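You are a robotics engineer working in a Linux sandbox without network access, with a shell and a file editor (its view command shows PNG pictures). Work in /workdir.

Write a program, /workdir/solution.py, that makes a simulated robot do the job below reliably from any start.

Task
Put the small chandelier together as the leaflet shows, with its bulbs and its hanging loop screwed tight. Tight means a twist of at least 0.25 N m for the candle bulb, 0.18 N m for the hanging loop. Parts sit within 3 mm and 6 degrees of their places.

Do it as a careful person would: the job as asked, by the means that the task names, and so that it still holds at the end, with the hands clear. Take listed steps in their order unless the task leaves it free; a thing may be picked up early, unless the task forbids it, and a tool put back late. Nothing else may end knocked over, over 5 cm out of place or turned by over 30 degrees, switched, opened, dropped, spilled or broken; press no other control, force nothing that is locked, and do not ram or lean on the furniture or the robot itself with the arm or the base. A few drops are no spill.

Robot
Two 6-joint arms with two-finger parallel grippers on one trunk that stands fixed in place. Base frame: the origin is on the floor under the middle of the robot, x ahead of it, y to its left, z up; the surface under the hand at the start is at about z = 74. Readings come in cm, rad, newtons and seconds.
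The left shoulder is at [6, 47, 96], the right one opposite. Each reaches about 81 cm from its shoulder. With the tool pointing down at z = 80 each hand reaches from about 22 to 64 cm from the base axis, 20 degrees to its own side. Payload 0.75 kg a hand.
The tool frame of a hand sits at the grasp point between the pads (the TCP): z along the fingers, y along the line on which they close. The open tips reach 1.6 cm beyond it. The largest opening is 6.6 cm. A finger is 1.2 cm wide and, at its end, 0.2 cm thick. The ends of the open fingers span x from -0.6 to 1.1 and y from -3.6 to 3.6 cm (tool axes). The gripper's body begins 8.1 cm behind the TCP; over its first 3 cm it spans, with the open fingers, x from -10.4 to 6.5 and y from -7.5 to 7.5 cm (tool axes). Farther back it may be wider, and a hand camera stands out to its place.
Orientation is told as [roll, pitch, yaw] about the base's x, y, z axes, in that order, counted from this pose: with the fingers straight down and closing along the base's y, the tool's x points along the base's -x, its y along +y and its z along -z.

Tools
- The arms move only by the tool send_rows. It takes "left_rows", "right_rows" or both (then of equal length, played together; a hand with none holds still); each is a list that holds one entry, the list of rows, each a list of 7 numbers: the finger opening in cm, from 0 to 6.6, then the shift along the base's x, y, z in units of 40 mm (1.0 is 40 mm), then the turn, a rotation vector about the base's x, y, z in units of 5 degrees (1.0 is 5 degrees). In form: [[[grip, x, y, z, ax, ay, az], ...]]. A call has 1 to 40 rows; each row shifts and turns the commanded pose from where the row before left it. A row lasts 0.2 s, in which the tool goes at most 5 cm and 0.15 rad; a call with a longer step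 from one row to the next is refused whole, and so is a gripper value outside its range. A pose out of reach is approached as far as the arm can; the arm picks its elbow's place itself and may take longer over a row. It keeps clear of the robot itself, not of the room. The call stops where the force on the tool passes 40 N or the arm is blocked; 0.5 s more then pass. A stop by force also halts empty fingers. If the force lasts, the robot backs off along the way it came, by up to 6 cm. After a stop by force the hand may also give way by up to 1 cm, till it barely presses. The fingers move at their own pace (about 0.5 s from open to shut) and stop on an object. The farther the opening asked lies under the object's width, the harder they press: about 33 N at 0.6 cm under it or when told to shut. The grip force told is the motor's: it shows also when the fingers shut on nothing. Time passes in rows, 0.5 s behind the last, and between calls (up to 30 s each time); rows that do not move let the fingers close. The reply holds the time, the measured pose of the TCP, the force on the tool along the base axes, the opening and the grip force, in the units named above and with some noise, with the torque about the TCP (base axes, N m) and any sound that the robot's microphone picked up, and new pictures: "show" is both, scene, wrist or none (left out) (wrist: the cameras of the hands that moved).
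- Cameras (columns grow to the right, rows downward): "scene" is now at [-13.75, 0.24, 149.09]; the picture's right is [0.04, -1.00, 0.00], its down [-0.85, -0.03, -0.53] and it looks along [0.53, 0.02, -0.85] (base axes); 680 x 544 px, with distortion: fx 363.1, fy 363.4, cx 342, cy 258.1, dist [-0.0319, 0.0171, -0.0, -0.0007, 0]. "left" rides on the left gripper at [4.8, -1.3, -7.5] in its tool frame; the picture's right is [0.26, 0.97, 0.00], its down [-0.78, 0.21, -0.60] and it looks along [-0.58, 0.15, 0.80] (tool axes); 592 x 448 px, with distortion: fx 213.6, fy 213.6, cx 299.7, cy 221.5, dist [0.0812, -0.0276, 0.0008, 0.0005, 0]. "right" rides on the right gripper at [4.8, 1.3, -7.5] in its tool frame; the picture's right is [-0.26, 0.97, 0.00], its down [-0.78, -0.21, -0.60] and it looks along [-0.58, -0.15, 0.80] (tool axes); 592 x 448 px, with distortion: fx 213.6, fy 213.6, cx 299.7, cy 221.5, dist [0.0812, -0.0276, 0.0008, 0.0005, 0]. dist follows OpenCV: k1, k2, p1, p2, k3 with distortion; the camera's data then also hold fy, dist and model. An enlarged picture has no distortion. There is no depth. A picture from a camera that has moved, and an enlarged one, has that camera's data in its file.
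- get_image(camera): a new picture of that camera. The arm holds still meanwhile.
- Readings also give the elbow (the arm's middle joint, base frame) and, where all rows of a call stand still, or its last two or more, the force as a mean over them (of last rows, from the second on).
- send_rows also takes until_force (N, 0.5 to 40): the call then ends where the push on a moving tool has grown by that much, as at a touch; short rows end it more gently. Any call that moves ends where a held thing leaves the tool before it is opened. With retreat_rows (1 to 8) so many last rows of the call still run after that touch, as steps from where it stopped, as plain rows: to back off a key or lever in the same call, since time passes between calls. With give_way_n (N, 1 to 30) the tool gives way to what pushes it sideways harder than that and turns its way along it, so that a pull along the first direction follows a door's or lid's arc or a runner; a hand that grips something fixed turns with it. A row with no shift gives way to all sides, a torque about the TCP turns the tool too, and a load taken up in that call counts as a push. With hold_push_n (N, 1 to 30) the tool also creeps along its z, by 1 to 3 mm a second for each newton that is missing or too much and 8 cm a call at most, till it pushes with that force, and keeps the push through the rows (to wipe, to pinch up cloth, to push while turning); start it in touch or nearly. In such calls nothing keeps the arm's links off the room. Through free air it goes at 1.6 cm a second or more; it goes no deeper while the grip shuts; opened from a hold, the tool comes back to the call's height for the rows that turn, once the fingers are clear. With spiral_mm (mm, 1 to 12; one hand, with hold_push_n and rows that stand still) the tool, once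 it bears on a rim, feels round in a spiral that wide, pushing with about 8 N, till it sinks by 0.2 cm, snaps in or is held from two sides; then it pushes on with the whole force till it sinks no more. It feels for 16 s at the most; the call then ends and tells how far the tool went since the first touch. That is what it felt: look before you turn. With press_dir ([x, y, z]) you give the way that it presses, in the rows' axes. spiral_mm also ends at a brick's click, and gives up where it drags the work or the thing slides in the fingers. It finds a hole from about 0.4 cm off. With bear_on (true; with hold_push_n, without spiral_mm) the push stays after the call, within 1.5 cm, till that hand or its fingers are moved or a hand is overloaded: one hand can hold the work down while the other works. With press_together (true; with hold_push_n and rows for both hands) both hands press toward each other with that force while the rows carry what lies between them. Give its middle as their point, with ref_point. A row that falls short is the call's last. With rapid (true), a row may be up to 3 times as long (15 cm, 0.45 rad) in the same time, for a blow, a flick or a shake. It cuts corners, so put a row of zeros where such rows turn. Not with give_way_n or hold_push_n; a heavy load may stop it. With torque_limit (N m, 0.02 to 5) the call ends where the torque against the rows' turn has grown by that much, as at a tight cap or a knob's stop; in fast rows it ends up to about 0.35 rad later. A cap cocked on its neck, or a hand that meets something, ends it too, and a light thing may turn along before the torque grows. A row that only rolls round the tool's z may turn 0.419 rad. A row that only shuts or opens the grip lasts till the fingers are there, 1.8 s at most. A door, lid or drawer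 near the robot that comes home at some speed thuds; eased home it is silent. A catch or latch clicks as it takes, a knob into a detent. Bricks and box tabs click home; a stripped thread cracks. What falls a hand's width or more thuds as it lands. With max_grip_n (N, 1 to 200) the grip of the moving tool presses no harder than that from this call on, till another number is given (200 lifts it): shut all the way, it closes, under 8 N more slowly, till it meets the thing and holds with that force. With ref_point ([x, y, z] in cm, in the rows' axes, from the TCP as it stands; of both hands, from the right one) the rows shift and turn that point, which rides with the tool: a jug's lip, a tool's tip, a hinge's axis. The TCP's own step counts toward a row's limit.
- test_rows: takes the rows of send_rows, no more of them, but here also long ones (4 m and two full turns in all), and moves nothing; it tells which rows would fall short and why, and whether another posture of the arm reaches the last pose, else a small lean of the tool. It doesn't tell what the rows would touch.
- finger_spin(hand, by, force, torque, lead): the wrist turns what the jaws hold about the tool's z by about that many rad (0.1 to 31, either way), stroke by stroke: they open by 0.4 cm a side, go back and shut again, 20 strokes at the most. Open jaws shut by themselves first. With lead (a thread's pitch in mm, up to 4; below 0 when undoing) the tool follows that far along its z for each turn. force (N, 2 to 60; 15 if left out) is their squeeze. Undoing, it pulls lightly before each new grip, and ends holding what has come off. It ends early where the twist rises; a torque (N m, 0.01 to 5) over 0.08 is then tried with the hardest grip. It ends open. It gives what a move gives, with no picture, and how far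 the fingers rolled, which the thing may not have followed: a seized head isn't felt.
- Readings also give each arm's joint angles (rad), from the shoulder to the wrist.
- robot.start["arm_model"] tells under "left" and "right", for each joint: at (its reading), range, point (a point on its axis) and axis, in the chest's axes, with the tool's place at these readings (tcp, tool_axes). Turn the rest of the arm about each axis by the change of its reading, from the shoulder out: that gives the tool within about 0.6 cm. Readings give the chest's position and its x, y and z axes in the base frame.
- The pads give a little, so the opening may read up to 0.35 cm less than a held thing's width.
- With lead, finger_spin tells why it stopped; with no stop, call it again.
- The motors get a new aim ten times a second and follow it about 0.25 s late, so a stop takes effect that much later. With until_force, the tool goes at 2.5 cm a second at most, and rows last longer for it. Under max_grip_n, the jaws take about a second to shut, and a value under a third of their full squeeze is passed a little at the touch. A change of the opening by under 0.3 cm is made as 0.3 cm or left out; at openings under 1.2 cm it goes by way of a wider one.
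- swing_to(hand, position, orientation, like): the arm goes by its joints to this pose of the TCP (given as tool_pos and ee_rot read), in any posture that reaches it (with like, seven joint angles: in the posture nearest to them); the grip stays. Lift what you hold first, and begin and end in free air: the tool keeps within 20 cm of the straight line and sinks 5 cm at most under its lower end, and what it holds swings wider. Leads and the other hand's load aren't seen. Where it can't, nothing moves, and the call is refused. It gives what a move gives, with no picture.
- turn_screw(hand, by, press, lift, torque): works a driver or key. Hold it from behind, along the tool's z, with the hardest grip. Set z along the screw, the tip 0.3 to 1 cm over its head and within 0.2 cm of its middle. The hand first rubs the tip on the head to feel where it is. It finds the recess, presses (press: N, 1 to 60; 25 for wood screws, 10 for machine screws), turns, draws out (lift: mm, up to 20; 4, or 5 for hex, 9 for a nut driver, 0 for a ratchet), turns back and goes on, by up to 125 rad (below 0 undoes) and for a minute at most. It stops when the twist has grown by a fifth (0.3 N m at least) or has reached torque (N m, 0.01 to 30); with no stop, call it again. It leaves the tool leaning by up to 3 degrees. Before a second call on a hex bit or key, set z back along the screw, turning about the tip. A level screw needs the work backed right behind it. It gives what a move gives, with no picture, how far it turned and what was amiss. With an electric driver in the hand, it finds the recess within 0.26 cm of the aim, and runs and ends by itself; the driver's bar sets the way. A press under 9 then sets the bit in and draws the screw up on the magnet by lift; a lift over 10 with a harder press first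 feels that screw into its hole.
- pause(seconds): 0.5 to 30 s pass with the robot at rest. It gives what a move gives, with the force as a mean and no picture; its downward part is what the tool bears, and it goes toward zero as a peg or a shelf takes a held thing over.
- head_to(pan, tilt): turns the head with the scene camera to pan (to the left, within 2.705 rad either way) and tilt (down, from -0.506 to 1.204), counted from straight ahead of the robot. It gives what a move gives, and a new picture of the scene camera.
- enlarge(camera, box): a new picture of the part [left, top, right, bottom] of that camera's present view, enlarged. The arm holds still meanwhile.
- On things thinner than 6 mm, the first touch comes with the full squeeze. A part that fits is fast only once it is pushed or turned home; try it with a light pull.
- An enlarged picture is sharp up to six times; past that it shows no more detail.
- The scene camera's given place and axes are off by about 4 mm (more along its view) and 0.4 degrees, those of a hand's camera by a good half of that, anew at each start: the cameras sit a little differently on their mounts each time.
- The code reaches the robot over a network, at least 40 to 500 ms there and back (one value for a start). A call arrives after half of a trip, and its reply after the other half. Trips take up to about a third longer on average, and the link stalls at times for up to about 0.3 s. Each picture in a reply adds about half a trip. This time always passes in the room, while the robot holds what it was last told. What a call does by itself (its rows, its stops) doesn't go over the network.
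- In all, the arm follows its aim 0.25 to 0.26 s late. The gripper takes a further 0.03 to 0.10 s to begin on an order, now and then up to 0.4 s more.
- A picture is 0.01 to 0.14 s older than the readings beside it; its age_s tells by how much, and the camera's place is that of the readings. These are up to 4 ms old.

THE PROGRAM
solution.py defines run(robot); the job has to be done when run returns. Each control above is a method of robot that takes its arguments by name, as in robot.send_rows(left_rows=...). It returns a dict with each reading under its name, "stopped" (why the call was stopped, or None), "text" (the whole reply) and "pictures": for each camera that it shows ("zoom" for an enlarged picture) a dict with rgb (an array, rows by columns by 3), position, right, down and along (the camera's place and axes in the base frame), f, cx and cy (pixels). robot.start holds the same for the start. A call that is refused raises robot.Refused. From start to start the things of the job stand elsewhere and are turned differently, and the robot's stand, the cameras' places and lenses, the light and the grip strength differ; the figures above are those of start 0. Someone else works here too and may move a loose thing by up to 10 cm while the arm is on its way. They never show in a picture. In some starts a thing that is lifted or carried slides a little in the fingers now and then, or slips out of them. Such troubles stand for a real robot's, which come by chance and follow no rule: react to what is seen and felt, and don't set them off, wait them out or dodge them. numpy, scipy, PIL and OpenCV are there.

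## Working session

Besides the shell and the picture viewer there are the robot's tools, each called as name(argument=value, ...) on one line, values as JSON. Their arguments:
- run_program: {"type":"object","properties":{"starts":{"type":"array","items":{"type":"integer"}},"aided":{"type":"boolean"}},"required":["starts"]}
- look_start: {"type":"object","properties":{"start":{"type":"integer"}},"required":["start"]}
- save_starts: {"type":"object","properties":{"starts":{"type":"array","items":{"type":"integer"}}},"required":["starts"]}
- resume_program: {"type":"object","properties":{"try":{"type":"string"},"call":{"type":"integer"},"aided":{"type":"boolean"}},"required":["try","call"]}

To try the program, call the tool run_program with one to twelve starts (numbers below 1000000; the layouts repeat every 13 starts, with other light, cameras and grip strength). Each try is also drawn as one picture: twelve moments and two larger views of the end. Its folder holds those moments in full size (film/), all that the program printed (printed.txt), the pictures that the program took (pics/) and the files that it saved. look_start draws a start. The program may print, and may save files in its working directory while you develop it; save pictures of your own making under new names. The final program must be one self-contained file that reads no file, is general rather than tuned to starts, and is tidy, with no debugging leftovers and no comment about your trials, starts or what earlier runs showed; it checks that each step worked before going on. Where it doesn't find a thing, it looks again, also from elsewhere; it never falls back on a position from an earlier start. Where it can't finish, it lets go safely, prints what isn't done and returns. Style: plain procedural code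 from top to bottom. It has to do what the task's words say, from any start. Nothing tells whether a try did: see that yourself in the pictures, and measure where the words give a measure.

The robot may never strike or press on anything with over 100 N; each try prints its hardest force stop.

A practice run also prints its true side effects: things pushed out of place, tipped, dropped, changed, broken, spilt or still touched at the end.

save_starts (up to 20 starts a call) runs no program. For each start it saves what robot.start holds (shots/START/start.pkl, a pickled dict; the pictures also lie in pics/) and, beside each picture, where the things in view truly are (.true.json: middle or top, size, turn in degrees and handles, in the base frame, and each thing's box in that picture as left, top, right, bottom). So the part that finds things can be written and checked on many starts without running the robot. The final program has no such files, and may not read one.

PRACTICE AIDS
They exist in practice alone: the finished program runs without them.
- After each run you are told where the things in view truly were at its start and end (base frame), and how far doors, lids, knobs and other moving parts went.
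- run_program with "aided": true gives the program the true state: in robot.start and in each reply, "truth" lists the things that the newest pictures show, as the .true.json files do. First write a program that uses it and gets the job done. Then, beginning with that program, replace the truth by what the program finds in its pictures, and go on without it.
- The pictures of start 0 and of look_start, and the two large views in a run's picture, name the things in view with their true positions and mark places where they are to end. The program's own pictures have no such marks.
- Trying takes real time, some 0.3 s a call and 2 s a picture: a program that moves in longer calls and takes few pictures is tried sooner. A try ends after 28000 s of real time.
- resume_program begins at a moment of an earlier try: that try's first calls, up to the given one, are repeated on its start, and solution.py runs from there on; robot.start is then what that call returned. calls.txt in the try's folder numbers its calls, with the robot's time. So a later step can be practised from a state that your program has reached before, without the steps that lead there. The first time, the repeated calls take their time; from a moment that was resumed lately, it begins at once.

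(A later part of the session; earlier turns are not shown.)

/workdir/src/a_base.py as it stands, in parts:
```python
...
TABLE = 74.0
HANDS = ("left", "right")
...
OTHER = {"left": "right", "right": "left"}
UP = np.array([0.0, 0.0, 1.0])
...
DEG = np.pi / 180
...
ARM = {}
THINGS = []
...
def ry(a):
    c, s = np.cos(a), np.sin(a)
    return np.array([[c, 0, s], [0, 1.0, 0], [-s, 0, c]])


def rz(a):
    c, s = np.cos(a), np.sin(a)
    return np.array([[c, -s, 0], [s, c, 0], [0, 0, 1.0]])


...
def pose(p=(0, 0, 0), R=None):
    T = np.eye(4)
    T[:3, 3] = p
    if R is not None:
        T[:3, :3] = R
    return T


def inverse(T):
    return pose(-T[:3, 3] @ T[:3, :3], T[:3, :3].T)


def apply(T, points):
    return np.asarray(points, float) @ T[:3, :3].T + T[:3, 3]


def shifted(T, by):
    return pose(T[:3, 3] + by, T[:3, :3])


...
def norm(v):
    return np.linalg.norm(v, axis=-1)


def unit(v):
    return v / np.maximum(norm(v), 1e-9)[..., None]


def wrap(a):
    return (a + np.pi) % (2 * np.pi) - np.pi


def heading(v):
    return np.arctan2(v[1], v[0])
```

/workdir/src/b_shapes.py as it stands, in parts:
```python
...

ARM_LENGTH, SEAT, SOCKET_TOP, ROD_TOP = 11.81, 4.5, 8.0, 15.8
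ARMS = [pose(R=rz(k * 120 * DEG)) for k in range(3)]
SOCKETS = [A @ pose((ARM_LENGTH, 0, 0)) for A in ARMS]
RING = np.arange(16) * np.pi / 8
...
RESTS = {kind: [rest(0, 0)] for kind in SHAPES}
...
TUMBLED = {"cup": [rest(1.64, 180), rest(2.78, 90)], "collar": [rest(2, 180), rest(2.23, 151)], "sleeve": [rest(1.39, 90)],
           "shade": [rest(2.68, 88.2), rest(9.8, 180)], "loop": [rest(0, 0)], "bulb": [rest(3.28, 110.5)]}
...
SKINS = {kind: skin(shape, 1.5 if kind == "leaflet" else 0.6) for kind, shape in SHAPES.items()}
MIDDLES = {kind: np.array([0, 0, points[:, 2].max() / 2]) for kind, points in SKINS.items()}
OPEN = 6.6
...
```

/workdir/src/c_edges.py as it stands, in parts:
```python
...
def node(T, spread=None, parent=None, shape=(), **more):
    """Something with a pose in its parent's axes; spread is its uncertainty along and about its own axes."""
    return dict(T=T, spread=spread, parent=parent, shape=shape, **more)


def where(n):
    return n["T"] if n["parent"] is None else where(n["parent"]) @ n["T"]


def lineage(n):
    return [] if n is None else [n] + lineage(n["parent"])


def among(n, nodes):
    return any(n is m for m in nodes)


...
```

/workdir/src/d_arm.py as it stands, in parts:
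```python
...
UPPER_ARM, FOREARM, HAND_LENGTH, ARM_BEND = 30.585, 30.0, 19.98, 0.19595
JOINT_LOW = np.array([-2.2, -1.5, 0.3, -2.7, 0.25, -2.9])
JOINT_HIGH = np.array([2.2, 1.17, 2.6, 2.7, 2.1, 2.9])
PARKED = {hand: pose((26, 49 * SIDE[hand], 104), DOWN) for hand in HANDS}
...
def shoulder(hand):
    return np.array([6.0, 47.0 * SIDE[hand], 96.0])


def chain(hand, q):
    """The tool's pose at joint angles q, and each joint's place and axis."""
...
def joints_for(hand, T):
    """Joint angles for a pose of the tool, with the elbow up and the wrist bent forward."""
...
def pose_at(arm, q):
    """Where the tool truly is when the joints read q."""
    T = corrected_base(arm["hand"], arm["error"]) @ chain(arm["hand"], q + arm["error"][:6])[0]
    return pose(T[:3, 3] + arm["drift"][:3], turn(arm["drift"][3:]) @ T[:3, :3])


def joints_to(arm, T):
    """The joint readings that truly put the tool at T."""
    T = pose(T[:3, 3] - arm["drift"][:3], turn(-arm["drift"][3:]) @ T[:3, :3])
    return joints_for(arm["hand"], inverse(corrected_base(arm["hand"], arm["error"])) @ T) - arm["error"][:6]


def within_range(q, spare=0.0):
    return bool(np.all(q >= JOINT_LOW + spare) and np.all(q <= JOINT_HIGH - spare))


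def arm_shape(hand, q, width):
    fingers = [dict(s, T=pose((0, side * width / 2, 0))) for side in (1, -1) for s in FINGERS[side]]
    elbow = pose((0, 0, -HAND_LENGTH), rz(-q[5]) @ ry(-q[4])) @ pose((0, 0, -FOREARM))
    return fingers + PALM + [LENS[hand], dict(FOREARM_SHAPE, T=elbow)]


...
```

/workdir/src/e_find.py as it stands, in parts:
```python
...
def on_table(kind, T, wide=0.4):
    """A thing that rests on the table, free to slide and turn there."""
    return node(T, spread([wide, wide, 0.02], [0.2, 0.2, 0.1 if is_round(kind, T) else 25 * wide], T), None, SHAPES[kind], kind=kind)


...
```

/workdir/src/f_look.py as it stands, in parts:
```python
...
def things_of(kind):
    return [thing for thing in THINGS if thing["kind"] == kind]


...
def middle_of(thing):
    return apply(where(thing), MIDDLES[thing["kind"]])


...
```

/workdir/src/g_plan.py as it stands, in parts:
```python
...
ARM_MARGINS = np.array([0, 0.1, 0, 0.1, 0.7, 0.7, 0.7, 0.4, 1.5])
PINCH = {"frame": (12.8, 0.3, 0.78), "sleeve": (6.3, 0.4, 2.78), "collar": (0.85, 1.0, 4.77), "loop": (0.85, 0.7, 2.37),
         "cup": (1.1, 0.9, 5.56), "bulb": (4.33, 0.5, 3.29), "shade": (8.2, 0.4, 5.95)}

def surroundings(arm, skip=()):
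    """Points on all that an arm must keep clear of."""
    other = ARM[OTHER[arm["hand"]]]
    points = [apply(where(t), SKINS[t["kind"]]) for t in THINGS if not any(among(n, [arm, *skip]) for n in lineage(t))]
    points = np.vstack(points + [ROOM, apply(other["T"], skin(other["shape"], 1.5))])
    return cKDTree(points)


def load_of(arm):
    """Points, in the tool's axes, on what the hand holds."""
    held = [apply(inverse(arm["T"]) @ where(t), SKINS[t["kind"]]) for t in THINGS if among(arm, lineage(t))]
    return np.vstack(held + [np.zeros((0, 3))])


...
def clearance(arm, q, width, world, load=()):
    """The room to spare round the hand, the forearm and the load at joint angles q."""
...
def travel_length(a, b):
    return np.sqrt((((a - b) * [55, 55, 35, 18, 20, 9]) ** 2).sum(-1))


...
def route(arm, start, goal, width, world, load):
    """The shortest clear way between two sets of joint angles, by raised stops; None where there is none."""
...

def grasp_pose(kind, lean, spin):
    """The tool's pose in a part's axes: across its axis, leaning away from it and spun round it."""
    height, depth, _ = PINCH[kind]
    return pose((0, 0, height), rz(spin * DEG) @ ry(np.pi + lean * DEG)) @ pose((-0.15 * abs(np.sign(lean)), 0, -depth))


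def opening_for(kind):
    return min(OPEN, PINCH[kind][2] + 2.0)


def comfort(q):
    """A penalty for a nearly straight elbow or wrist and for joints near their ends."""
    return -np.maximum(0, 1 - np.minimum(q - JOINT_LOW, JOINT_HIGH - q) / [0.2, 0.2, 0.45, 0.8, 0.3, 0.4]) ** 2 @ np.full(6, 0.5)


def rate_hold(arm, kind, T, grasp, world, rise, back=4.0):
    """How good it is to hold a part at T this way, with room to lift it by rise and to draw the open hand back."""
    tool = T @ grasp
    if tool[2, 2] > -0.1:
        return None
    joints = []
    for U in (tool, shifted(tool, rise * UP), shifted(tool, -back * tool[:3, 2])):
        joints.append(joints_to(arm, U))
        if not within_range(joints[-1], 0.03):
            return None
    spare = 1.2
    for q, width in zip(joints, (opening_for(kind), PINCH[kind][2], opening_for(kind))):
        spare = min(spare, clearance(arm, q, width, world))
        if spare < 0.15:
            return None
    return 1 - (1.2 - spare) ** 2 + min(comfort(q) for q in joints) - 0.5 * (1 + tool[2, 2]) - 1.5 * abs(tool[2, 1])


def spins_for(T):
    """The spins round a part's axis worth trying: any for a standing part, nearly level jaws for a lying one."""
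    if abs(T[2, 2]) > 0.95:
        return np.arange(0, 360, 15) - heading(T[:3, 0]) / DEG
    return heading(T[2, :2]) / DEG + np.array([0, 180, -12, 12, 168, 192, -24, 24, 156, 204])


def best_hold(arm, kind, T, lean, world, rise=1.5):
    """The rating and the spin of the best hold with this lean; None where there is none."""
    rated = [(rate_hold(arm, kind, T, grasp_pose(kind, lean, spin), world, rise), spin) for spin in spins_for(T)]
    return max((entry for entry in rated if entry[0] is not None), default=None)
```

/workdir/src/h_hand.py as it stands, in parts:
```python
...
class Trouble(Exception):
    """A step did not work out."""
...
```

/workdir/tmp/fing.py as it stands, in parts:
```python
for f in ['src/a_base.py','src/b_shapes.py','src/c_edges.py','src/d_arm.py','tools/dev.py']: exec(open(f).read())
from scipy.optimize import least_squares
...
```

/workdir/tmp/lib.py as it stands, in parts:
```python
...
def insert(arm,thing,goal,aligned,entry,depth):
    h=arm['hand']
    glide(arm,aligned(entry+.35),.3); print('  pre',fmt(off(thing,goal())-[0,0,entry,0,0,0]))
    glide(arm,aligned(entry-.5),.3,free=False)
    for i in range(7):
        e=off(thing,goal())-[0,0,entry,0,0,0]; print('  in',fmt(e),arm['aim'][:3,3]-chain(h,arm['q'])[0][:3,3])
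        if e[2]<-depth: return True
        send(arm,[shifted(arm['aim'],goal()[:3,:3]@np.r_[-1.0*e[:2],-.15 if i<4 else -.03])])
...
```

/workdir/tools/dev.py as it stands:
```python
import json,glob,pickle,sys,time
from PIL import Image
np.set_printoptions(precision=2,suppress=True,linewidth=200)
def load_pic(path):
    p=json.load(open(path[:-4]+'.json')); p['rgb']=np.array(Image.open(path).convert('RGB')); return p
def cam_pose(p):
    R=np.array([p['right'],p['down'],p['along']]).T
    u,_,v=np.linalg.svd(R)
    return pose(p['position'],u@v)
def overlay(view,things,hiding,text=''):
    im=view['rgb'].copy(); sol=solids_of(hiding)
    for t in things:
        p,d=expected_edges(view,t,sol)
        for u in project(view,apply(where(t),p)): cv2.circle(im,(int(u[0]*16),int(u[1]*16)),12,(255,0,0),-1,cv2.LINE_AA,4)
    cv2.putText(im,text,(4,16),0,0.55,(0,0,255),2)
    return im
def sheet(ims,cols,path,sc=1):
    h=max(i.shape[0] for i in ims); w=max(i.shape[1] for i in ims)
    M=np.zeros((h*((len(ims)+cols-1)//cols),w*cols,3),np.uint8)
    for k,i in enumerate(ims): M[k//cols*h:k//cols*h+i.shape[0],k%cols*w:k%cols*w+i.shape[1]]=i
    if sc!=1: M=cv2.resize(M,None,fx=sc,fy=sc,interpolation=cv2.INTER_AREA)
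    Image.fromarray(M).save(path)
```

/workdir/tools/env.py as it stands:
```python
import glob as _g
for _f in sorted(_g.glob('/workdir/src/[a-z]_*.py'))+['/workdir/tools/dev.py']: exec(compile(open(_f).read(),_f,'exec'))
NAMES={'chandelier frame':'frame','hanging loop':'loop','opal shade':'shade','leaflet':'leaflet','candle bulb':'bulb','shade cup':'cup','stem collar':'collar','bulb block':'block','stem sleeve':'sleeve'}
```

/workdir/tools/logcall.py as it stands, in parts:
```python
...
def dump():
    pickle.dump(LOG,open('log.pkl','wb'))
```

```bash
cd /workdir && python - <<'E'
s=open('src/b_shapes.py').read()
s=s.replace("11.81, 4.5, 8.0, 15.8","11.78, 4.56, 8.0, 15.8")
open('src/b_shapes.py','w').write(s)
s=open('src/g_plan.py').read()
s=s.replace('"frame": (12.8, 0.3, 0.78)','"frame": (6.7, 0.7, 1.91)')
s=s[:s.index("def rate_hold(")]
s+='''def spins_for(T):
    """The spins round a part's axis worth trying: any for a standing part, nearly level jaws for a lying one."""
    if abs(T[2, 2]) > 0.95:
        return np.arange(0, 360, 12) - heading(T[:3, 0]) / DEG
    return heading(T[2, :2]) / DEG + np.array([0, 180, -12, 12, 168, 192, -24, 24, 156, 204])


def best_hold(arm, kind, T, grasp, world, rise=1.5, spins=None):
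    """The best spin of a grasp for a part at T, with room to lift it by rise and to draw the open hand back.

    Gives a rating of up to 1 and the spun grasp, or None.
    """
    options = []
    for spin in spins_for(T) if spins is None else spins:
        spun = pose(R=rz(spin * DEG)) @ grasp
        tool, joints = T @ spun, []
        for U in (tool, shifted(tool, rise * UP), tool @ pose((0, 0, -STAND_OFF))):
            joints.append(joints_to(arm, U))
            if tool[2, 2] > -0.1 or not within_range(joints[-1], 0.03):
                break
        else:
            ease = 1 + min(comfort(q) for q in joints) - 0.5 * (1 + tool[2, 2]) - 1.5 * abs(tool[2, 1]) + 0.1 * min(0, tool[2, 0])
            options.append((ease, spun, joints))
    best = None
    for ease, spun, joints in sorted(options, key=lambda option: -option[0]):
        if best and ease <= best[0]:
            break
        spare = 1.2
        for q, width in zip(joints, (opening_for(kind), PINCH[kind][2], opening_for(kind))):
            spare = min(spare, clearance(arm, q, width, world)) if spare > 0.1 else spare
        if spare > 0.1 and (not best or ease - (1.2 - spare) ** 2 > best[0]):
            best = (ease - (1.2 - spare) ** 2, spun)
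    return best


def best_pick(arm, thing, lean, world):
    T = where(thing)
    across_ring = (0, 180) if thing["kind"] == "loop" and T[2, 2] > 0.95 else None
    return best_hold(arm, thing["kind"], T, grasp_pose(thing["kind"], lean), world, thing.get("rise", 1.5), across_ring)


def best_put(arm, kind, place, lean, world):
    """As best_hold, for setting a part at a place. The loop goes on from above, and rights itself on the table."""
    if kind == "loop" and place["T"][2, 2] > 0.95:
        if abs(lean) > (0 if "slot" in place else 64):
            return None
        lean = np.clip(lean, -46, 40)
    return best_hold(arm, kind, place["T"], grasp_pose(kind, lean), world, place.get("rise", 1.5))


def free_places(thing, avoid=()):
    """Resting poses for a part at open spots: some for each arm and some between them."""
    kind = thing["kind"]
    spots = np.array([(x, y) for x in range(26, 69, 2) for y in range(-52, 53, 2)], float)
    taken = [apply(where(t), SKINS[t["kind"]])[:, :2] for t in THINGS if t is not thing]
    size = norm(SKINS[kind] - MIDDLES[kind]).max() if kind in ("bulb", "loop") else PINCH[kind][2] / 2
    room = cKDTree(np.vstack(taken + list(avoid))).query(spots)[0] - size
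    spots, room = spots[room > 2.5], np.minimum(room[room > 2.5], 9)
    reaches = np.array([norm(spots - shoulder(hand)[:2]) for hand in HANDS])
    detour = 0.03 * norm(spots - middle_of(thing)[:2])
    chosen = []
    for awkward in (*(0.3 * np.maximum(np.abs(reaches - 42) - 6, 0)), 0.5 * np.maximum(reaches.max(0) - 58, 0)):
        fresh = (spot for spot in spots[np.argsort(awkward + detour - room)] if all(norm(spot - other) > 7 for other in chosen))
        for _, spot in zip(range(2), fresh):
            chosen.append(spot)
    rests = RESTS[kind][:1] + [T for T in TUMBLED[kind] if T[2, 2] > 0.95 or (abs(T[2, 2]) < 0.1 and where(thing)[2, 2] < 0.5)]
    rests = [pose(R=rz(a)) @ T for T in rests for a in ([0] if T[2, 2] > 0.95 else np.arange(8) * np.pi / 4)]
    return [dict(T=shifted(T, np.r_[spot - apply(T, MIDDLES[kind])[:2], 0])) for spot in chosen for T in rests]


def plan_transfer(thing, goals, stops=()):
    """The first carry of the cheapest chain of carries that takes a part to one of the goals, by way of the stops.

    Gives the chain's cost, and the arm, the grasp, the place and the grasp there; None where there is no chain.
    """
    kind, places = thing["kind"], [None, *goals, *stops]
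    worlds = {hand: surroundings(ARM[hand], [thing]) for hand in HANDS}
    holds = [(hand, lean) for hand in HANDS for lean in LEANS]
    count, tilts = len(places), np.arccos([where(thing)[2, 2] * 0.9999] + [p["T"][2, 2] * 0.9999 for p in places[1:]]) / DEG
    likely = np.abs(tilts[:, None] - np.abs([lean for _, lean in holds])) < np.where(tilts < 20, 82, 54)[:, None]
    costs, rated = np.zeros((count + len(holds),) * 2), {}
    costs[:count, count:], costs[count:, :count] = 1.0 * likely, 1.0 * likely.T
    while True:
        total, before = dijkstra(costs, indices=0, return_predecessors=True)
        way = [1 + int(np.argmin(total[1:1 + len(goals)]))]
        if total[way[0]] > 12:
            return None
        while way[0]:
            way.insert(0, int(before[way[0]]))
        fresh = [link for link in zip(way, way[1:]) if link not in rated]
        if not fresh:
            return (total[way[-1]], ARM[holds[way[1] - count][0]], rated[0, way[1]][1], places[way[2]], rated[way[1], way[2]][1])
        i, j = fresh[0] if fresh[0][0] == 0 else fresh[-1]
        (hand, lean), place = holds[max(i, j) - count], places[min(i, j)]
        if place is None:
            hold = best_pick(ARM[hand], thing, lean, worlds[hand])
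        elif i > j:
            hold = best_put(ARM[hand], kind, place, lean, worlds[hand])
        else:
            hold = best_hold(ARM[hand], kind, place["T"], grasp_pose(kind, lean), worlds[hand])
        rated[i, j], costs[i, j] = hold, 2.0 - hold[0] if hold else 0


# ---------------------------------------------------------------- where the frame has to stand

TRAIL = 20.7
FOOTPRINT = np.unique(np.round(SKINS["frame"][:, :2] * 1.5) / 1.5 @ [1, 1j])


def flat(T):
    return T[0, 3] + 1j * T[1, 3], heading(T[:3, 0])


def trailed(hub, yaw, k, goal):
    """Where the frame stands (a complex number and an angle) after its socket k was drawn straight to a goal."""
    bearing = yaw + k * 120 * DEG
    move = goal - hub - ARM_LENGTH * np.exp(1j * bearing)
    bearing = np.angle(move) - 2 * np.arctan(np.tan(wrap(np.angle(move) - bearing) / 2) * np.exp(-np.abs(move) / TRAIL))
    return goal - ARM_LENGTH * np.exp(1j * bearing), bearing - k * 120 * DEG


def socket_at(hub, yaw, k):
    return hub + ARM_LENGTH * np.exp(1j * (yaw + k * 120 * DEG))


def out_of_reach(hub, yaw):
    """By how many cm a stand of the frame misses that every screw is reached from above and every socket by both arms."""
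    shoulders = [shoulder(hand)[:2] @ [1, 1j] for hand in HANDS]
    loop = np.mean([middle_of(thing)[1] for thing in things_of("loop")] or [0])
    misses = [np.abs(hub - shoulders[int(loop < 0)]) - 54.5]
    for k in range(3):
        socket = socket_at(hub, yaw, k)
        reaches = np.abs([socket - at for at in shoulders])
        misses += [reaches.min(0) - 54.5, reaches.max(0) - 67.5, 22 - socket.real]
    return np.max(misses, 0)


def plan_drags(frame):
    """One or two drags (socket, goal) that bring the frame within reach, the ground they need and the parts on it."""
    rng, count = np.random.default_rng(0), 200000
    start, sockets = flat(frame["T"]), rng.integers(0, 3, (2, count))
    scatter = rng.normal(size=(2, count)) + 1j * rng.normal(size=(2, count))
    moves = np.where(np.arange(count) % 3, scatter[0] * 8 + (34 - start[0]) * rng.random(count), 0)
    goals = np.array([socket_at(*start, sockets[0]) + moves, socket_at(33.8, np.pi, rng.integers(0, 3, count)) + 2 * scatter[1]])
    halfway = trailed(*start, sockets[0], goals[0])
    moves = np.array([moves, goals[1] - socket_at(*halfway, sockets[1])])
    pushed = -(moves / np.exp(1j * (np.array([start[1] + 0 * halfway[1], halfway[1]]) + sockets * 120 * DEG))).real
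    costs = (3 * np.maximum(out_of_reach(*trailed(*halfway, sockets[1], goals[1])), 0) + 0.03 * np.abs(moves).sum(0)
             + 0.1 * np.maximum(pushed - 3, 0).sum(0) + 0.6 * (moves[0] != 0) + 9 * (goals[0].real < 22))
    others = [thing for thing in THINGS if not among(frame, lineage(thing))]
    grounds = [apply(where(thing), SKINS[thing["kind"]][::3])[:, :2] for thing in others]
    plans = []
    for i in np.r_[np.argsort(costs)[:40], rng.permutation(np.flatnonzero(costs < costs.min() + 2.5))[:260]]:
        stands, drags = [start], [(k, goal) for k, goal, move in zip(sockets[:, i], goals[:, i], moves[:, i]) if move]
        for k, goal in drags:
            stands += zip(*trailed(*stands[-1], k, np.linspace(socket_at(*stands[-1], k), goal, 16)[1:]))
        hub, yaw = stands[-1]
        swept = np.concatenate([h + FOOTPRINT[::2] * np.exp(1j * a) for h, a in stands[1:]] + [hub + 8 * np.exp(1j * RING)]
                               + [socket_at(hub, yaw, k) + 4 * np.exp(1j * RING) for k in range(3)])
        swept = np.c_[swept.real, swept.imag]
        tree = cKDTree(swept)
        in_way = [t for t, ground in zip(others, grounds) if tree.query(ground, distance_upper_bound=2)[0].min() < 1.6]
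        plans.append((costs[i] + sum(1 if t["kind"] in PINCH else 20 for t in in_way), drags, swept, in_way))
    return sorted(plans, key=lambda plan: plan[0])


def drag_hold(frame, k, goal, skip=()):
    """The arm and the tool's poses for drawing a socket to a goal; None where no hand has room and reach for it."""
    start, rated = flat(frame["T"]), []
    spots = np.linspace(socket_at(*start, k), goal, 5)
    stands = [pose((hub.real, hub.imag, TABLE), rz(yaw)) for hub, yaw in zip(*trailed(*start, k, spots))]
    own = np.vstack([apply(inverse(frame["T"]) @ where(t), SKINS[t["kind"]]) for t in THINGS if among(frame, lineage(t))])
    own = own[norm(own[:, :2] - SOCKETS[k][:2, 3]) > 1.2]
    for arm in ARM.values():
        still = surroundings(arm, [frame, *skip]).data
        worlds = [cKDTree(np.vstack([still, apply(T, own)])) for T in stands]
        for lean in (0, 30, -30, 45, -45, 58, -58):
            tools, ratings = [], []
            for T, world in zip(stands, worlds):
                T = pose((T @ SOCKETS[k])[:3, 3])
                spins = heading(tools[-1][:3, 1]) / DEG - 90 + np.array([0, -9, 9, -18, 18]) if tools else None
                hold = best_hold(arm, "frame", T, grasp_pose("frame", lean), world, 0, spins)
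                if hold is None:
                    break
                tools.append(T @ hold[1])
                ratings.append(hold[0] + 0.3 * abs(tools[-1][:2, 1] @ unit(np.array([(goal - spots[0]).real, (goal - spots[0]).imag]))))
            else:
                rated.append((min(ratings), arm, tools))
    return max(rated, key=lambda entry: entry[0])[1:] if rated else None
'''
s=s.replace('''def grasp_pose(kind, lean, spin):
    """The tool's pose in a part's axes: across its axis, leaning away from it and spun round it."""
    height, depth, _ = PINCH[kind]
    return pose((0, 0, height), rz(spin * DEG) @ ry(np.pi + lean * DEG))''','''def grasp_pose(kind, lean):
    """The tool's pose in a part's axes: the jaws across its axis, the fingers leaning away from it."""
    height, depth, _ = PINCH[kind]
    return pose((0, 0, height), ry(np.pi + lean * DEG))''')
s=s.replace('''

def surroundings(''','''LEANS = (0, 20, -20, 32, -32, 41, -41, -48, 55, -55, 64, -64, 75, -75, 90, -90, 106, -106, 133, -133, 140, -140)
STAND_OFF = 4.5


def surroundings(''',1)
open('src/g_plan.py','w').write(s)
s=open('src/d_arm.py').read()
s=s.replace("JOINT_LOW = np.array([-2.2, -1.5, 0.3,","JOINT_LOW = np.array([-2.2, -1.5, 0.48,")
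open('src/d_arm.py','w').write(s)
E
cat > src/i_job.py <<'E'


# ---------------------------------------------------------------- the job

def make_slots():
    """The places on the frame in the leaflet's order: where a part is let go, and how far above that it meets its peg."""
    def slot(kind, T, height, entry):
        return dict(kind=kind, T=T @ pose((0, 0, height)), entry=entry, tight=kind not in THREADS)

    return ([slot("sleeve", pose(), SEAT, ROD_TOP - SEAT), slot("collar", pose(), SEAT + 8, ROD_TOP - SEAT - 8),
             slot("loop", pose(), ROD_TOP - 0.05, 0.05)]
            + [slot("cup", S, SEAT, SOCKET_TOP - SEAT) for S in SOCKETS]
            + [slot("bulb", S, SOCKET_TOP - 0.48, 0.48) for S in SOCKETS]
            + [slot("shade", S, SEAT + 0.24, 9.9) for S in SOCKETS])


def part_in(slot):
    return next((thing for thing in THINGS if thing.get("slot") is slot), None)


def is_loose(thing):
    return thing["kind"] in TUMBLED and thing.get("slot") is None


def move_aside(thing, avoid):
    """Set a loose part down where it is out of the way. Tells whether there was a way to."""
    places = [place for place in free_places(thing, avoid) if place["T"][2, 2] > 0.95 or thing["kind"] in ("bulb", "loop")]
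    plan = plan_transfer(thing, places) if places else None
    if plan:
        carry(thing, *plan[1:])
    return bool(plan)


def make_room(targets, works_without):
    """Move aside the one loose neighbour without which a blocked step works."""
    middles = np.array([middle_of(thing) for thing in targets])
    neighbours = sorted((t for t in THINGS if is_loose(t) and not among(t, targets)), key=lambda t: norm(middles - middle_of(t)).min())
    for thing in neighbours[:5]:
        THINGS[:] = [t for t in THINGS if t is not thing]
        works = works_without()
        THINGS.append(thing)
        if works and move_aside(thing, [middles[:, :2], middle_of(thing)[None, :2]]):
            return
    if not any(move_aside(thing, [middles[:, :2], middle_of(thing)[None, :2]]) for thing in neighbours[:3]):
        raise Trouble("there is no way to handle the " + targets[0]["kind"])


def bring_frame():
    """One step toward the frame standing where both arms can work on it: clear its way, or draw it along."""
    frame = things_of("frame")[0]
    for cost, drags, swept, in_way in plan_drags(frame)[:12]:
        hold = drag_hold(frame, *drags[0], in_way) if cost < 20 else None
        if hold and not in_way:
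            return drag(frame, *drags[0], *hold)
        if hold and any(move_aside(thing, [swept]) for thing in sorted(in_way, key=lambda t: -middle_of(t)[2])):
            return
    make_room([frame], lambda: drag_hold(frame, *plan_drags(frame)[0][1][0]))


def bring_part(kind, slots):
    """One carry toward filling one of the slots, the one farthest from its parts' side first."""
    frame, parts = things_of("frame")[0], [thing for thing in things_of(kind) if is_loose(thing)]
    if not parts:
        raise Trouble("no loose %s was found" % kind)
    side = shoulder("left" if np.mean([middle_of(part)[1] for part in parts]) > 0 else "right")
    slot = max(slots, key=lambda slot: norm((frame["T"] @ slot["T"])[:3, 3] - side))
    goal = dict(T=frame["T"] @ slot["T"], rise=slot["entry"] + 1.5, slot=slot)

    def cheapest(by_stops):
        plans = [(plan_transfer(part, [goal], free_places(part) if by_stops else ()), part) for part in parts]
        return min((entry for entry in plans if entry[0]), key=lambda entry: entry[0][0], default=None)

    found = cheapest(False) or cheapest(True)
    if found:
        carry(found[1], *found[0][1:])
    else:
        make_room(parts, lambda: cheapest(True))


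def next_step(slots):
    """Do the next thing that the job needs. Tells whether there was any."""
    frame = things_of("frame")[0]
    due = [slot for slot in slots if part_in(slot) is None or not slot["tight"]]
    started = [slot for slot in due if part_in(slot)]
    if started:
        screw_home(started[0])
    elif len(due) == len(slots) and out_of_reach(*flat(frame["T"])) > 1.2:
        bring_frame()
    elif due:
        bring_part(due[0]["kind"], [slot for slot in due if slot["kind"] == due[0]["kind"]])
    return bool(due)
E
cat > tmp/plansim.py <<'E'
exec(open('tools/env.py').read())
THREADS=globals().get('THREADS',{'bulb':0,'loop':0})
OUT=[]
def lean_of(g): return int(round(np.arccos(-g[2,2])/DEG*(1 if g[2,0]>0 else -1)))
def hop(arm,T,width,skip=()):
    q=joints_to(arm,T); arm['width']=width; w=route(arm,arm['q'],q,width,surroundings(arm,skip),load_of(arm))
    if w is None: OUT.append('NOROUTE')
    arm['q']=q; arm['T']=pose_at(arm,q); arm['shape']=arm_shape(arm['hand'],q,width)
def carry(thing,arm,grasp,place,there):
    o=ARM[OTHER[arm['hand']]]
    if travel_length(o['q'],joints_for(o['hand'],PARKED[o['hand']]))>5: hop(o,PARKED[o['hand']],OPEN)
    k=thing['kind']; W=surroundings(arm,[thing]); a=where(thing)@grasp; b=place['T']@there
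    c=[clearance(arm,joints_to(arm,T),opening_for(k),W) for T in (a,b)]; e=min(joints_to(arm,T)[2] for T in(a,shifted(b,place.get('rise',1.5)*UP)))
    OUT.append('%s%s%d%s%s%s'%(k[:3],arm['hand'][0].upper(),lean_of(grasp),'' if 'slot' in place else '>(%d,%d)'%tuple(place['T'][:2,3]),'[c%.1f,%.1f]'%tuple(c) if min(c)<.5 else '','[e%.2f]'%e if e<.65 else ''))
    hop(arm,a@pose((0,0,-STAND_OFF)),opening_for(k)); arm['q']=joints_to(arm,shifted(a,2*UP)); arm['T']=pose_at(arm,arm['q']); thing.update(parent=arm,T=inverse(grasp))
    hop(arm,shifted(b,place.get('rise',1.5)*UP),PINCH[k][2]); thing.update(parent=None,T=place['T'],slot=place.get('slot'))
    arm['q']=joints_to(arm,b@pose((0,0,-STAND_OFF))); arm['T']=pose_at(arm,arm['q'])
def drag(frame,k,goal,arm,tools):
    hub,yaw=trailed(*flat(frame['T']),k,goal); frame['T']=pose((hub.real,hub.imag,TABLE),rz(yaw)); OUT.append('DRAG%s%d(%.0f,%.0f,%.0f)'%(arm['hand'][0].upper(),lean_of(tools[0]),hub.real,hub.imag,wrap(3*(yaw-np.pi))/3/DEG))
def screw_home(slot): slot['tight']=True
for n in sys.argv[1:]:
    THINGS[:]=[on_table(k,T) for k,T in pickle.load(open('tmp/lay%s.pkl'%n,'rb'))]; OUT.clear(); t0=time.time()
    for h in HANDS:
        q=joints_for(h,PARKED[h]); ARM[h]=node(PARKED[h],None,None,arm_shape(h,q,OPEN),hand=h,q=q,error=np.zeros(18),drift=np.zeros(6),width=OPEN)
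    slots=make_slots()
    try:
        while len(OUT)<30 and next_step(slots): pass
    except Trouble as e: OUT.append('TROUBLE '+str(e))
    print(n,'%.0fs'%(time.time()-t0),' '.join(OUT),flush=True)
E
python - <<'E'
exec(open('/workdir/tools/env.py').read())
L=pickle.load(open('/workdir/tmp/things0.pkl','rb')); print([k for k,T in L])
pickle.dump(L+[('leaflet',pose((68.7,-25,74)))],open('/workdir/tmp/lay0.pkl','wb'))
E
export OMP_NUM_THREADS=1; (timeout 560 python tmp/plansim.py 0 1 2 3 4 5 6 > tmp/o1.txt 2>&1 &  timeout 560 python tmp/plansim.py 7 8 9 10 11 12 > tmp/o2.txt 2>&1; wait); cat tmp/o1.txt tmp/o2.txt
```

```text
['frame', 'cup', 'shade', 'cup', 'shade', 'cup', 'shade', 'sleeve', 'collar', 'bulb', 'bulb', 'bulb', 'loop', 'block']
0 53s bulR-64>(50,-46) looR106>(41,-50) cupL0>(40,52) DRAGR0(35,-1,23) sleR20 colR0 looR64>(40,-52) looR0 cupL0>(26,8) cupL20>(50,4) cupR0 cupL20 cupL-20 bulR-75 bulR-55 shaL55>(40,52) shaL0>(40,34) shaL0>(48,24) shaL0>(36,26) shaL0>(48,26) shaL0>(36,26) shaL0>(48,26) shaL0>(36,26) shaL0>(48,26) shaL0>(36,26) shaL0>(48,26) shaL0>(36,26) shaL0>(48,26) shaL0>(36,26) shaL0>(48,26)
1 37s sleL0>(42,46) bulR-75>(39,-40) looL106>(27,14) looL106>(27,24) cupL0>(40,32) DRAGL0(35,13,-1) DRAGL30(33,3,-28) sleL0 colR20>(44,0) colR20 cupL20>(34,52) looL106>(28,18) looL64>(30,20) looL0 cupL-20 cupL0 cupL20 bulR-48 bulR-64[c1.1,0.5] bulR55[c0.3,2.8] shaL-32 shaL0 shaL41
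2 39s DRAGL0(34,4,18) DRAGR0(35,-1,0) sleR20 colR0 looR64>(42,-44) looR0 cupL0>(26,12) cupL32>(50,0) cupR32 cupL20 cupL-32[c0.7,0.3] bulR-32[c1.2,0.2] bulR75 shaL0>(54,46) shaL41>(50,30) shaL0>(38,26) shaL0>(50,28) shaL0>(38,26) shaL0>(50,28) shaL0>(38,26) shaL0>(50,28) shaL0>(38,26) shaL0>(50,28) shaL0>(38,26) shaL0>(50,28) shaL0>(38,26) shaL0>(50,28) shaL0>(38,26) shaL0>(50,28) shaL0>(38,26)
3 41s bulL75>(45,46) bulR-75>(42,-42) bulR90>(58,-49) looR-106>(35,-27) DRAGL0(35,-1,-4) sleR20 colR0 looR64>(26,-10) looR0 cupL-32>(52,0) cupL-20>(30,-8) cupR32 cupL-20 shaL20>(54,36) cupL-32[c0.7,0.2] bulL75 bulR-32 bulR-32 shaR-41 shaL0 shaL0
4 84s shaL0>(26,16) sleL0>(26,4) bulL90>(46,48)[c0.2,1.1] cupL0>(36,12) cupL0>(34,4) cupL0>(34,10) cupL0>(34,4) cupL0>(34,10) cupL0>(34,4) cupL0>(34,10) cupL0>(34,4) cupL0>(34,10) cupL0>(34,4) cupL0>(34,10) cupL0>(34,4) cupL0>(34,10) cupL0>(34,4) cupL0>(34,10) cupL0>(34,4) cupL0>(34,10) cupL0>(34,4) cupL0>(34,10) cupL0>(34,4) cupL0>(34,10) cupL0>(34,4) cupL0>(34,10) cupL0>(34,4) cupL0>(34,10) cupL0>(34,4) cupL0>(34,10)
5 43s looR106>(51,-38) DRAGL30(37,4,-41) DRAGL0(34,-0,-10) sleR20 colR20 looR64>(46,-46) looR0 cupL0>(28,14) cupL-20[c0.8,0.1][e0.52] cupL41 NOROUTE cupL32>(44,32) cupL0 bulR-55[c1.2,0.3] bulR106>(54,-36) bulR-32 shaL0>(46,34) shaL0>(38,24) shaL0>(50,28) shaL0>(38,28) shaL0>(50,28) shaL0>(38,28) shaL0>(50,28) shaL0>(38,28) shaL0>(50,28) shaL0>(38,28) shaL0>(50,28) shaL0>(38,28) shaL0>(50,28) shaL0>(38,28)
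6 24s shaR0>(42,-50) DRAGR30(42,-3,32) DRAGL30(34,-1,6) sleR20 colR0 looR64>(40,-34) looR0 cupR-41 cupL0 cupL41 bulL55 bulR-32 bulR106>(54,-38) bulR-32 shaR0 shaL0 shaL41
7 70s shaL0>(52,46) shaL0>(42,34) shaL0>(54,32) shaL0>(42,34) shaL0>(54,32) shaL0>(42,34) shaL0>(54,32) shaL0>(42,34) shaL0>(54,32) shaL0>(42,34) shaL0>(54,32) shaL0>(42,34) shaL0>(54,32) shaL0>(42,34) shaL0>(54,32) shaL0>(42,34) shaL0>(54,32) shaL0>(42,34) shaL0>(54,32) shaL0>(42,34) shaL0>(54,32) shaL0>(42,34) shaL0>(54,32) shaL0>(42,34) shaL0>(54,32) shaL0>(42,34) shaL0>(54,32) shaL0>(42,34) shaL0>(54,32) shaL0>(42,34)
8 45s DRAGR30(35,-1,18) sleR20 colR0 looR90>(46,-39) looR64>(50,-48) looR0 cupL20>(26,8) cupL32>(52,2) cupR0 cupL20 cupL-20 bulR-75 bulR75 shaL0>(46,24) shaL20>(54,46) shaL0>(34,26) shaL0>(52,34) shaL0>(52,46) shaL0>(52,34) shaL0>(52,46) shaL0>(52,34) shaL0>(52,46) shaL0>(52,34) shaL0>(52,46) shaL0>(52,34) shaL0>(52,46) shaL0>(52,34) shaL0>(52,46) shaL0>(52,34) shaL0>(52,46)
9 63s cupR0>(30,-20) DRAGR-45(35,-1,14) colR32>(52,-40) looR-90>(39,-50) bulR75>(59,-49) bulR90>(38,-33) colR0>(58,-30) colR0>(48,-32) colR0>(52,-42) shaL41>(40,38) colR0>(50,-32) colR0>(60,-38) colR0>(50,-34) colR0>(52,-44) colR0>(52,-32) colR0>(52,-42) colR0>(50,-32) colR0>(60,-38) colR0>(50,-34) colR0>(52,-44) colR0>(52,-32) colR0>(52,-42) colR0>(50,-32) colR0>(60,-38) colR0>(50,-34) colR0>(52,-44) colR0>(52,-32) colR0>(52,-42) colR0>(50,-32) colR0>(60,-38)
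10 50s looR-106>(39,-50) cupR0>(60,-52) DRAGL45(34,0,-33) DRAGR30(32,-6,50) sleR0 colR0 looR64>(36,-20) looR0 cupR0 cupL41>(42,4) cupL41 cupL20[c0.9,0.1] bulR-64>(40,5) bulR-41 bulR-41 bulL75>(42,36) bulL-32 shaL41 shaL41 shaL-41
11 37s DRAGL30(48,2,46) DRAGL0(33,0,-15) sleR20 colR32 looR-106>(44,-44) looR64>(50,-46) looR0 cupL20>(28,10) cupL-20[e0.59] cupL0 cupL0 bulR55 bulR64 bulR-64 shaL0>(28,16) shaL-32 shaL0 shaL41
12 53s bulL-64>(27,49) bulL75>(29,20) DRAGL0(41,9,48) DRAGL0(39,4,-50) DRAGL0(34,-0,-11) sleL-75 colR20 looR90>(40,-25) looR64>(40,-28) looR0 cupL0>(28,10) cupL-20>(26,-12)[c0.8,0.5] cupR41 cupL0 cupL0 bulR55 bulL75 bulL-64 shaL-32[e0.56] shaL0 shaL41
```

```bash
cd /workdir && ls src tools tmp runs && wc -l src/*.py
```

```text
runs:
002_start1
003_start0
004_start0
005_start0
006_start0
006_start13
006_start26
007_start104
008_start105
008_start106
008_start107
008_start108
008_start109
008_start110
008_start111
008_start112
008_start113
008_start114
008_start115
008_start116
009_start2
010_start2
011_start2
012_start2
013_start2
014_start2
015_start2
016_start2

src:
a_base.py
b_shapes.py
c_edges.py
d_arm.py
e_find.py
f_look.py
g_plan.py
h_hand.py
i_job.py

tmp:
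P.json
X.pkl
a.png
a.py
b.png
ba.py
cal.pkl
cal.py
det.py
exp.py
fing.py
lay0.pkl
lay1.pkl
lay10.pkl
lay11.pkl
lay12.pkl
lay2.pkl
lay3.pkl
lay4.pkl
lay5.pkl
lay6.pkl
lay7.pkl
lay8.pkl
lay9.pkl
lib.py
m1.png
m2.png
o1.txt
o2.txt
plansim.py
sur.py
things0.pkl

tools:
build.py
dev.py
env.py
log.py
logcall.py
mont.py
   89 src/a_base.py
  111 src/b_shapes.py
  298 src/c_edges.py
  166 src/d_arm.py
  152 src/e_find.py
  132 src/f_look.py
  295 src/g_plan.py
   77 src/h_hand.py
   91 src/i_job.py
 1411 total
```

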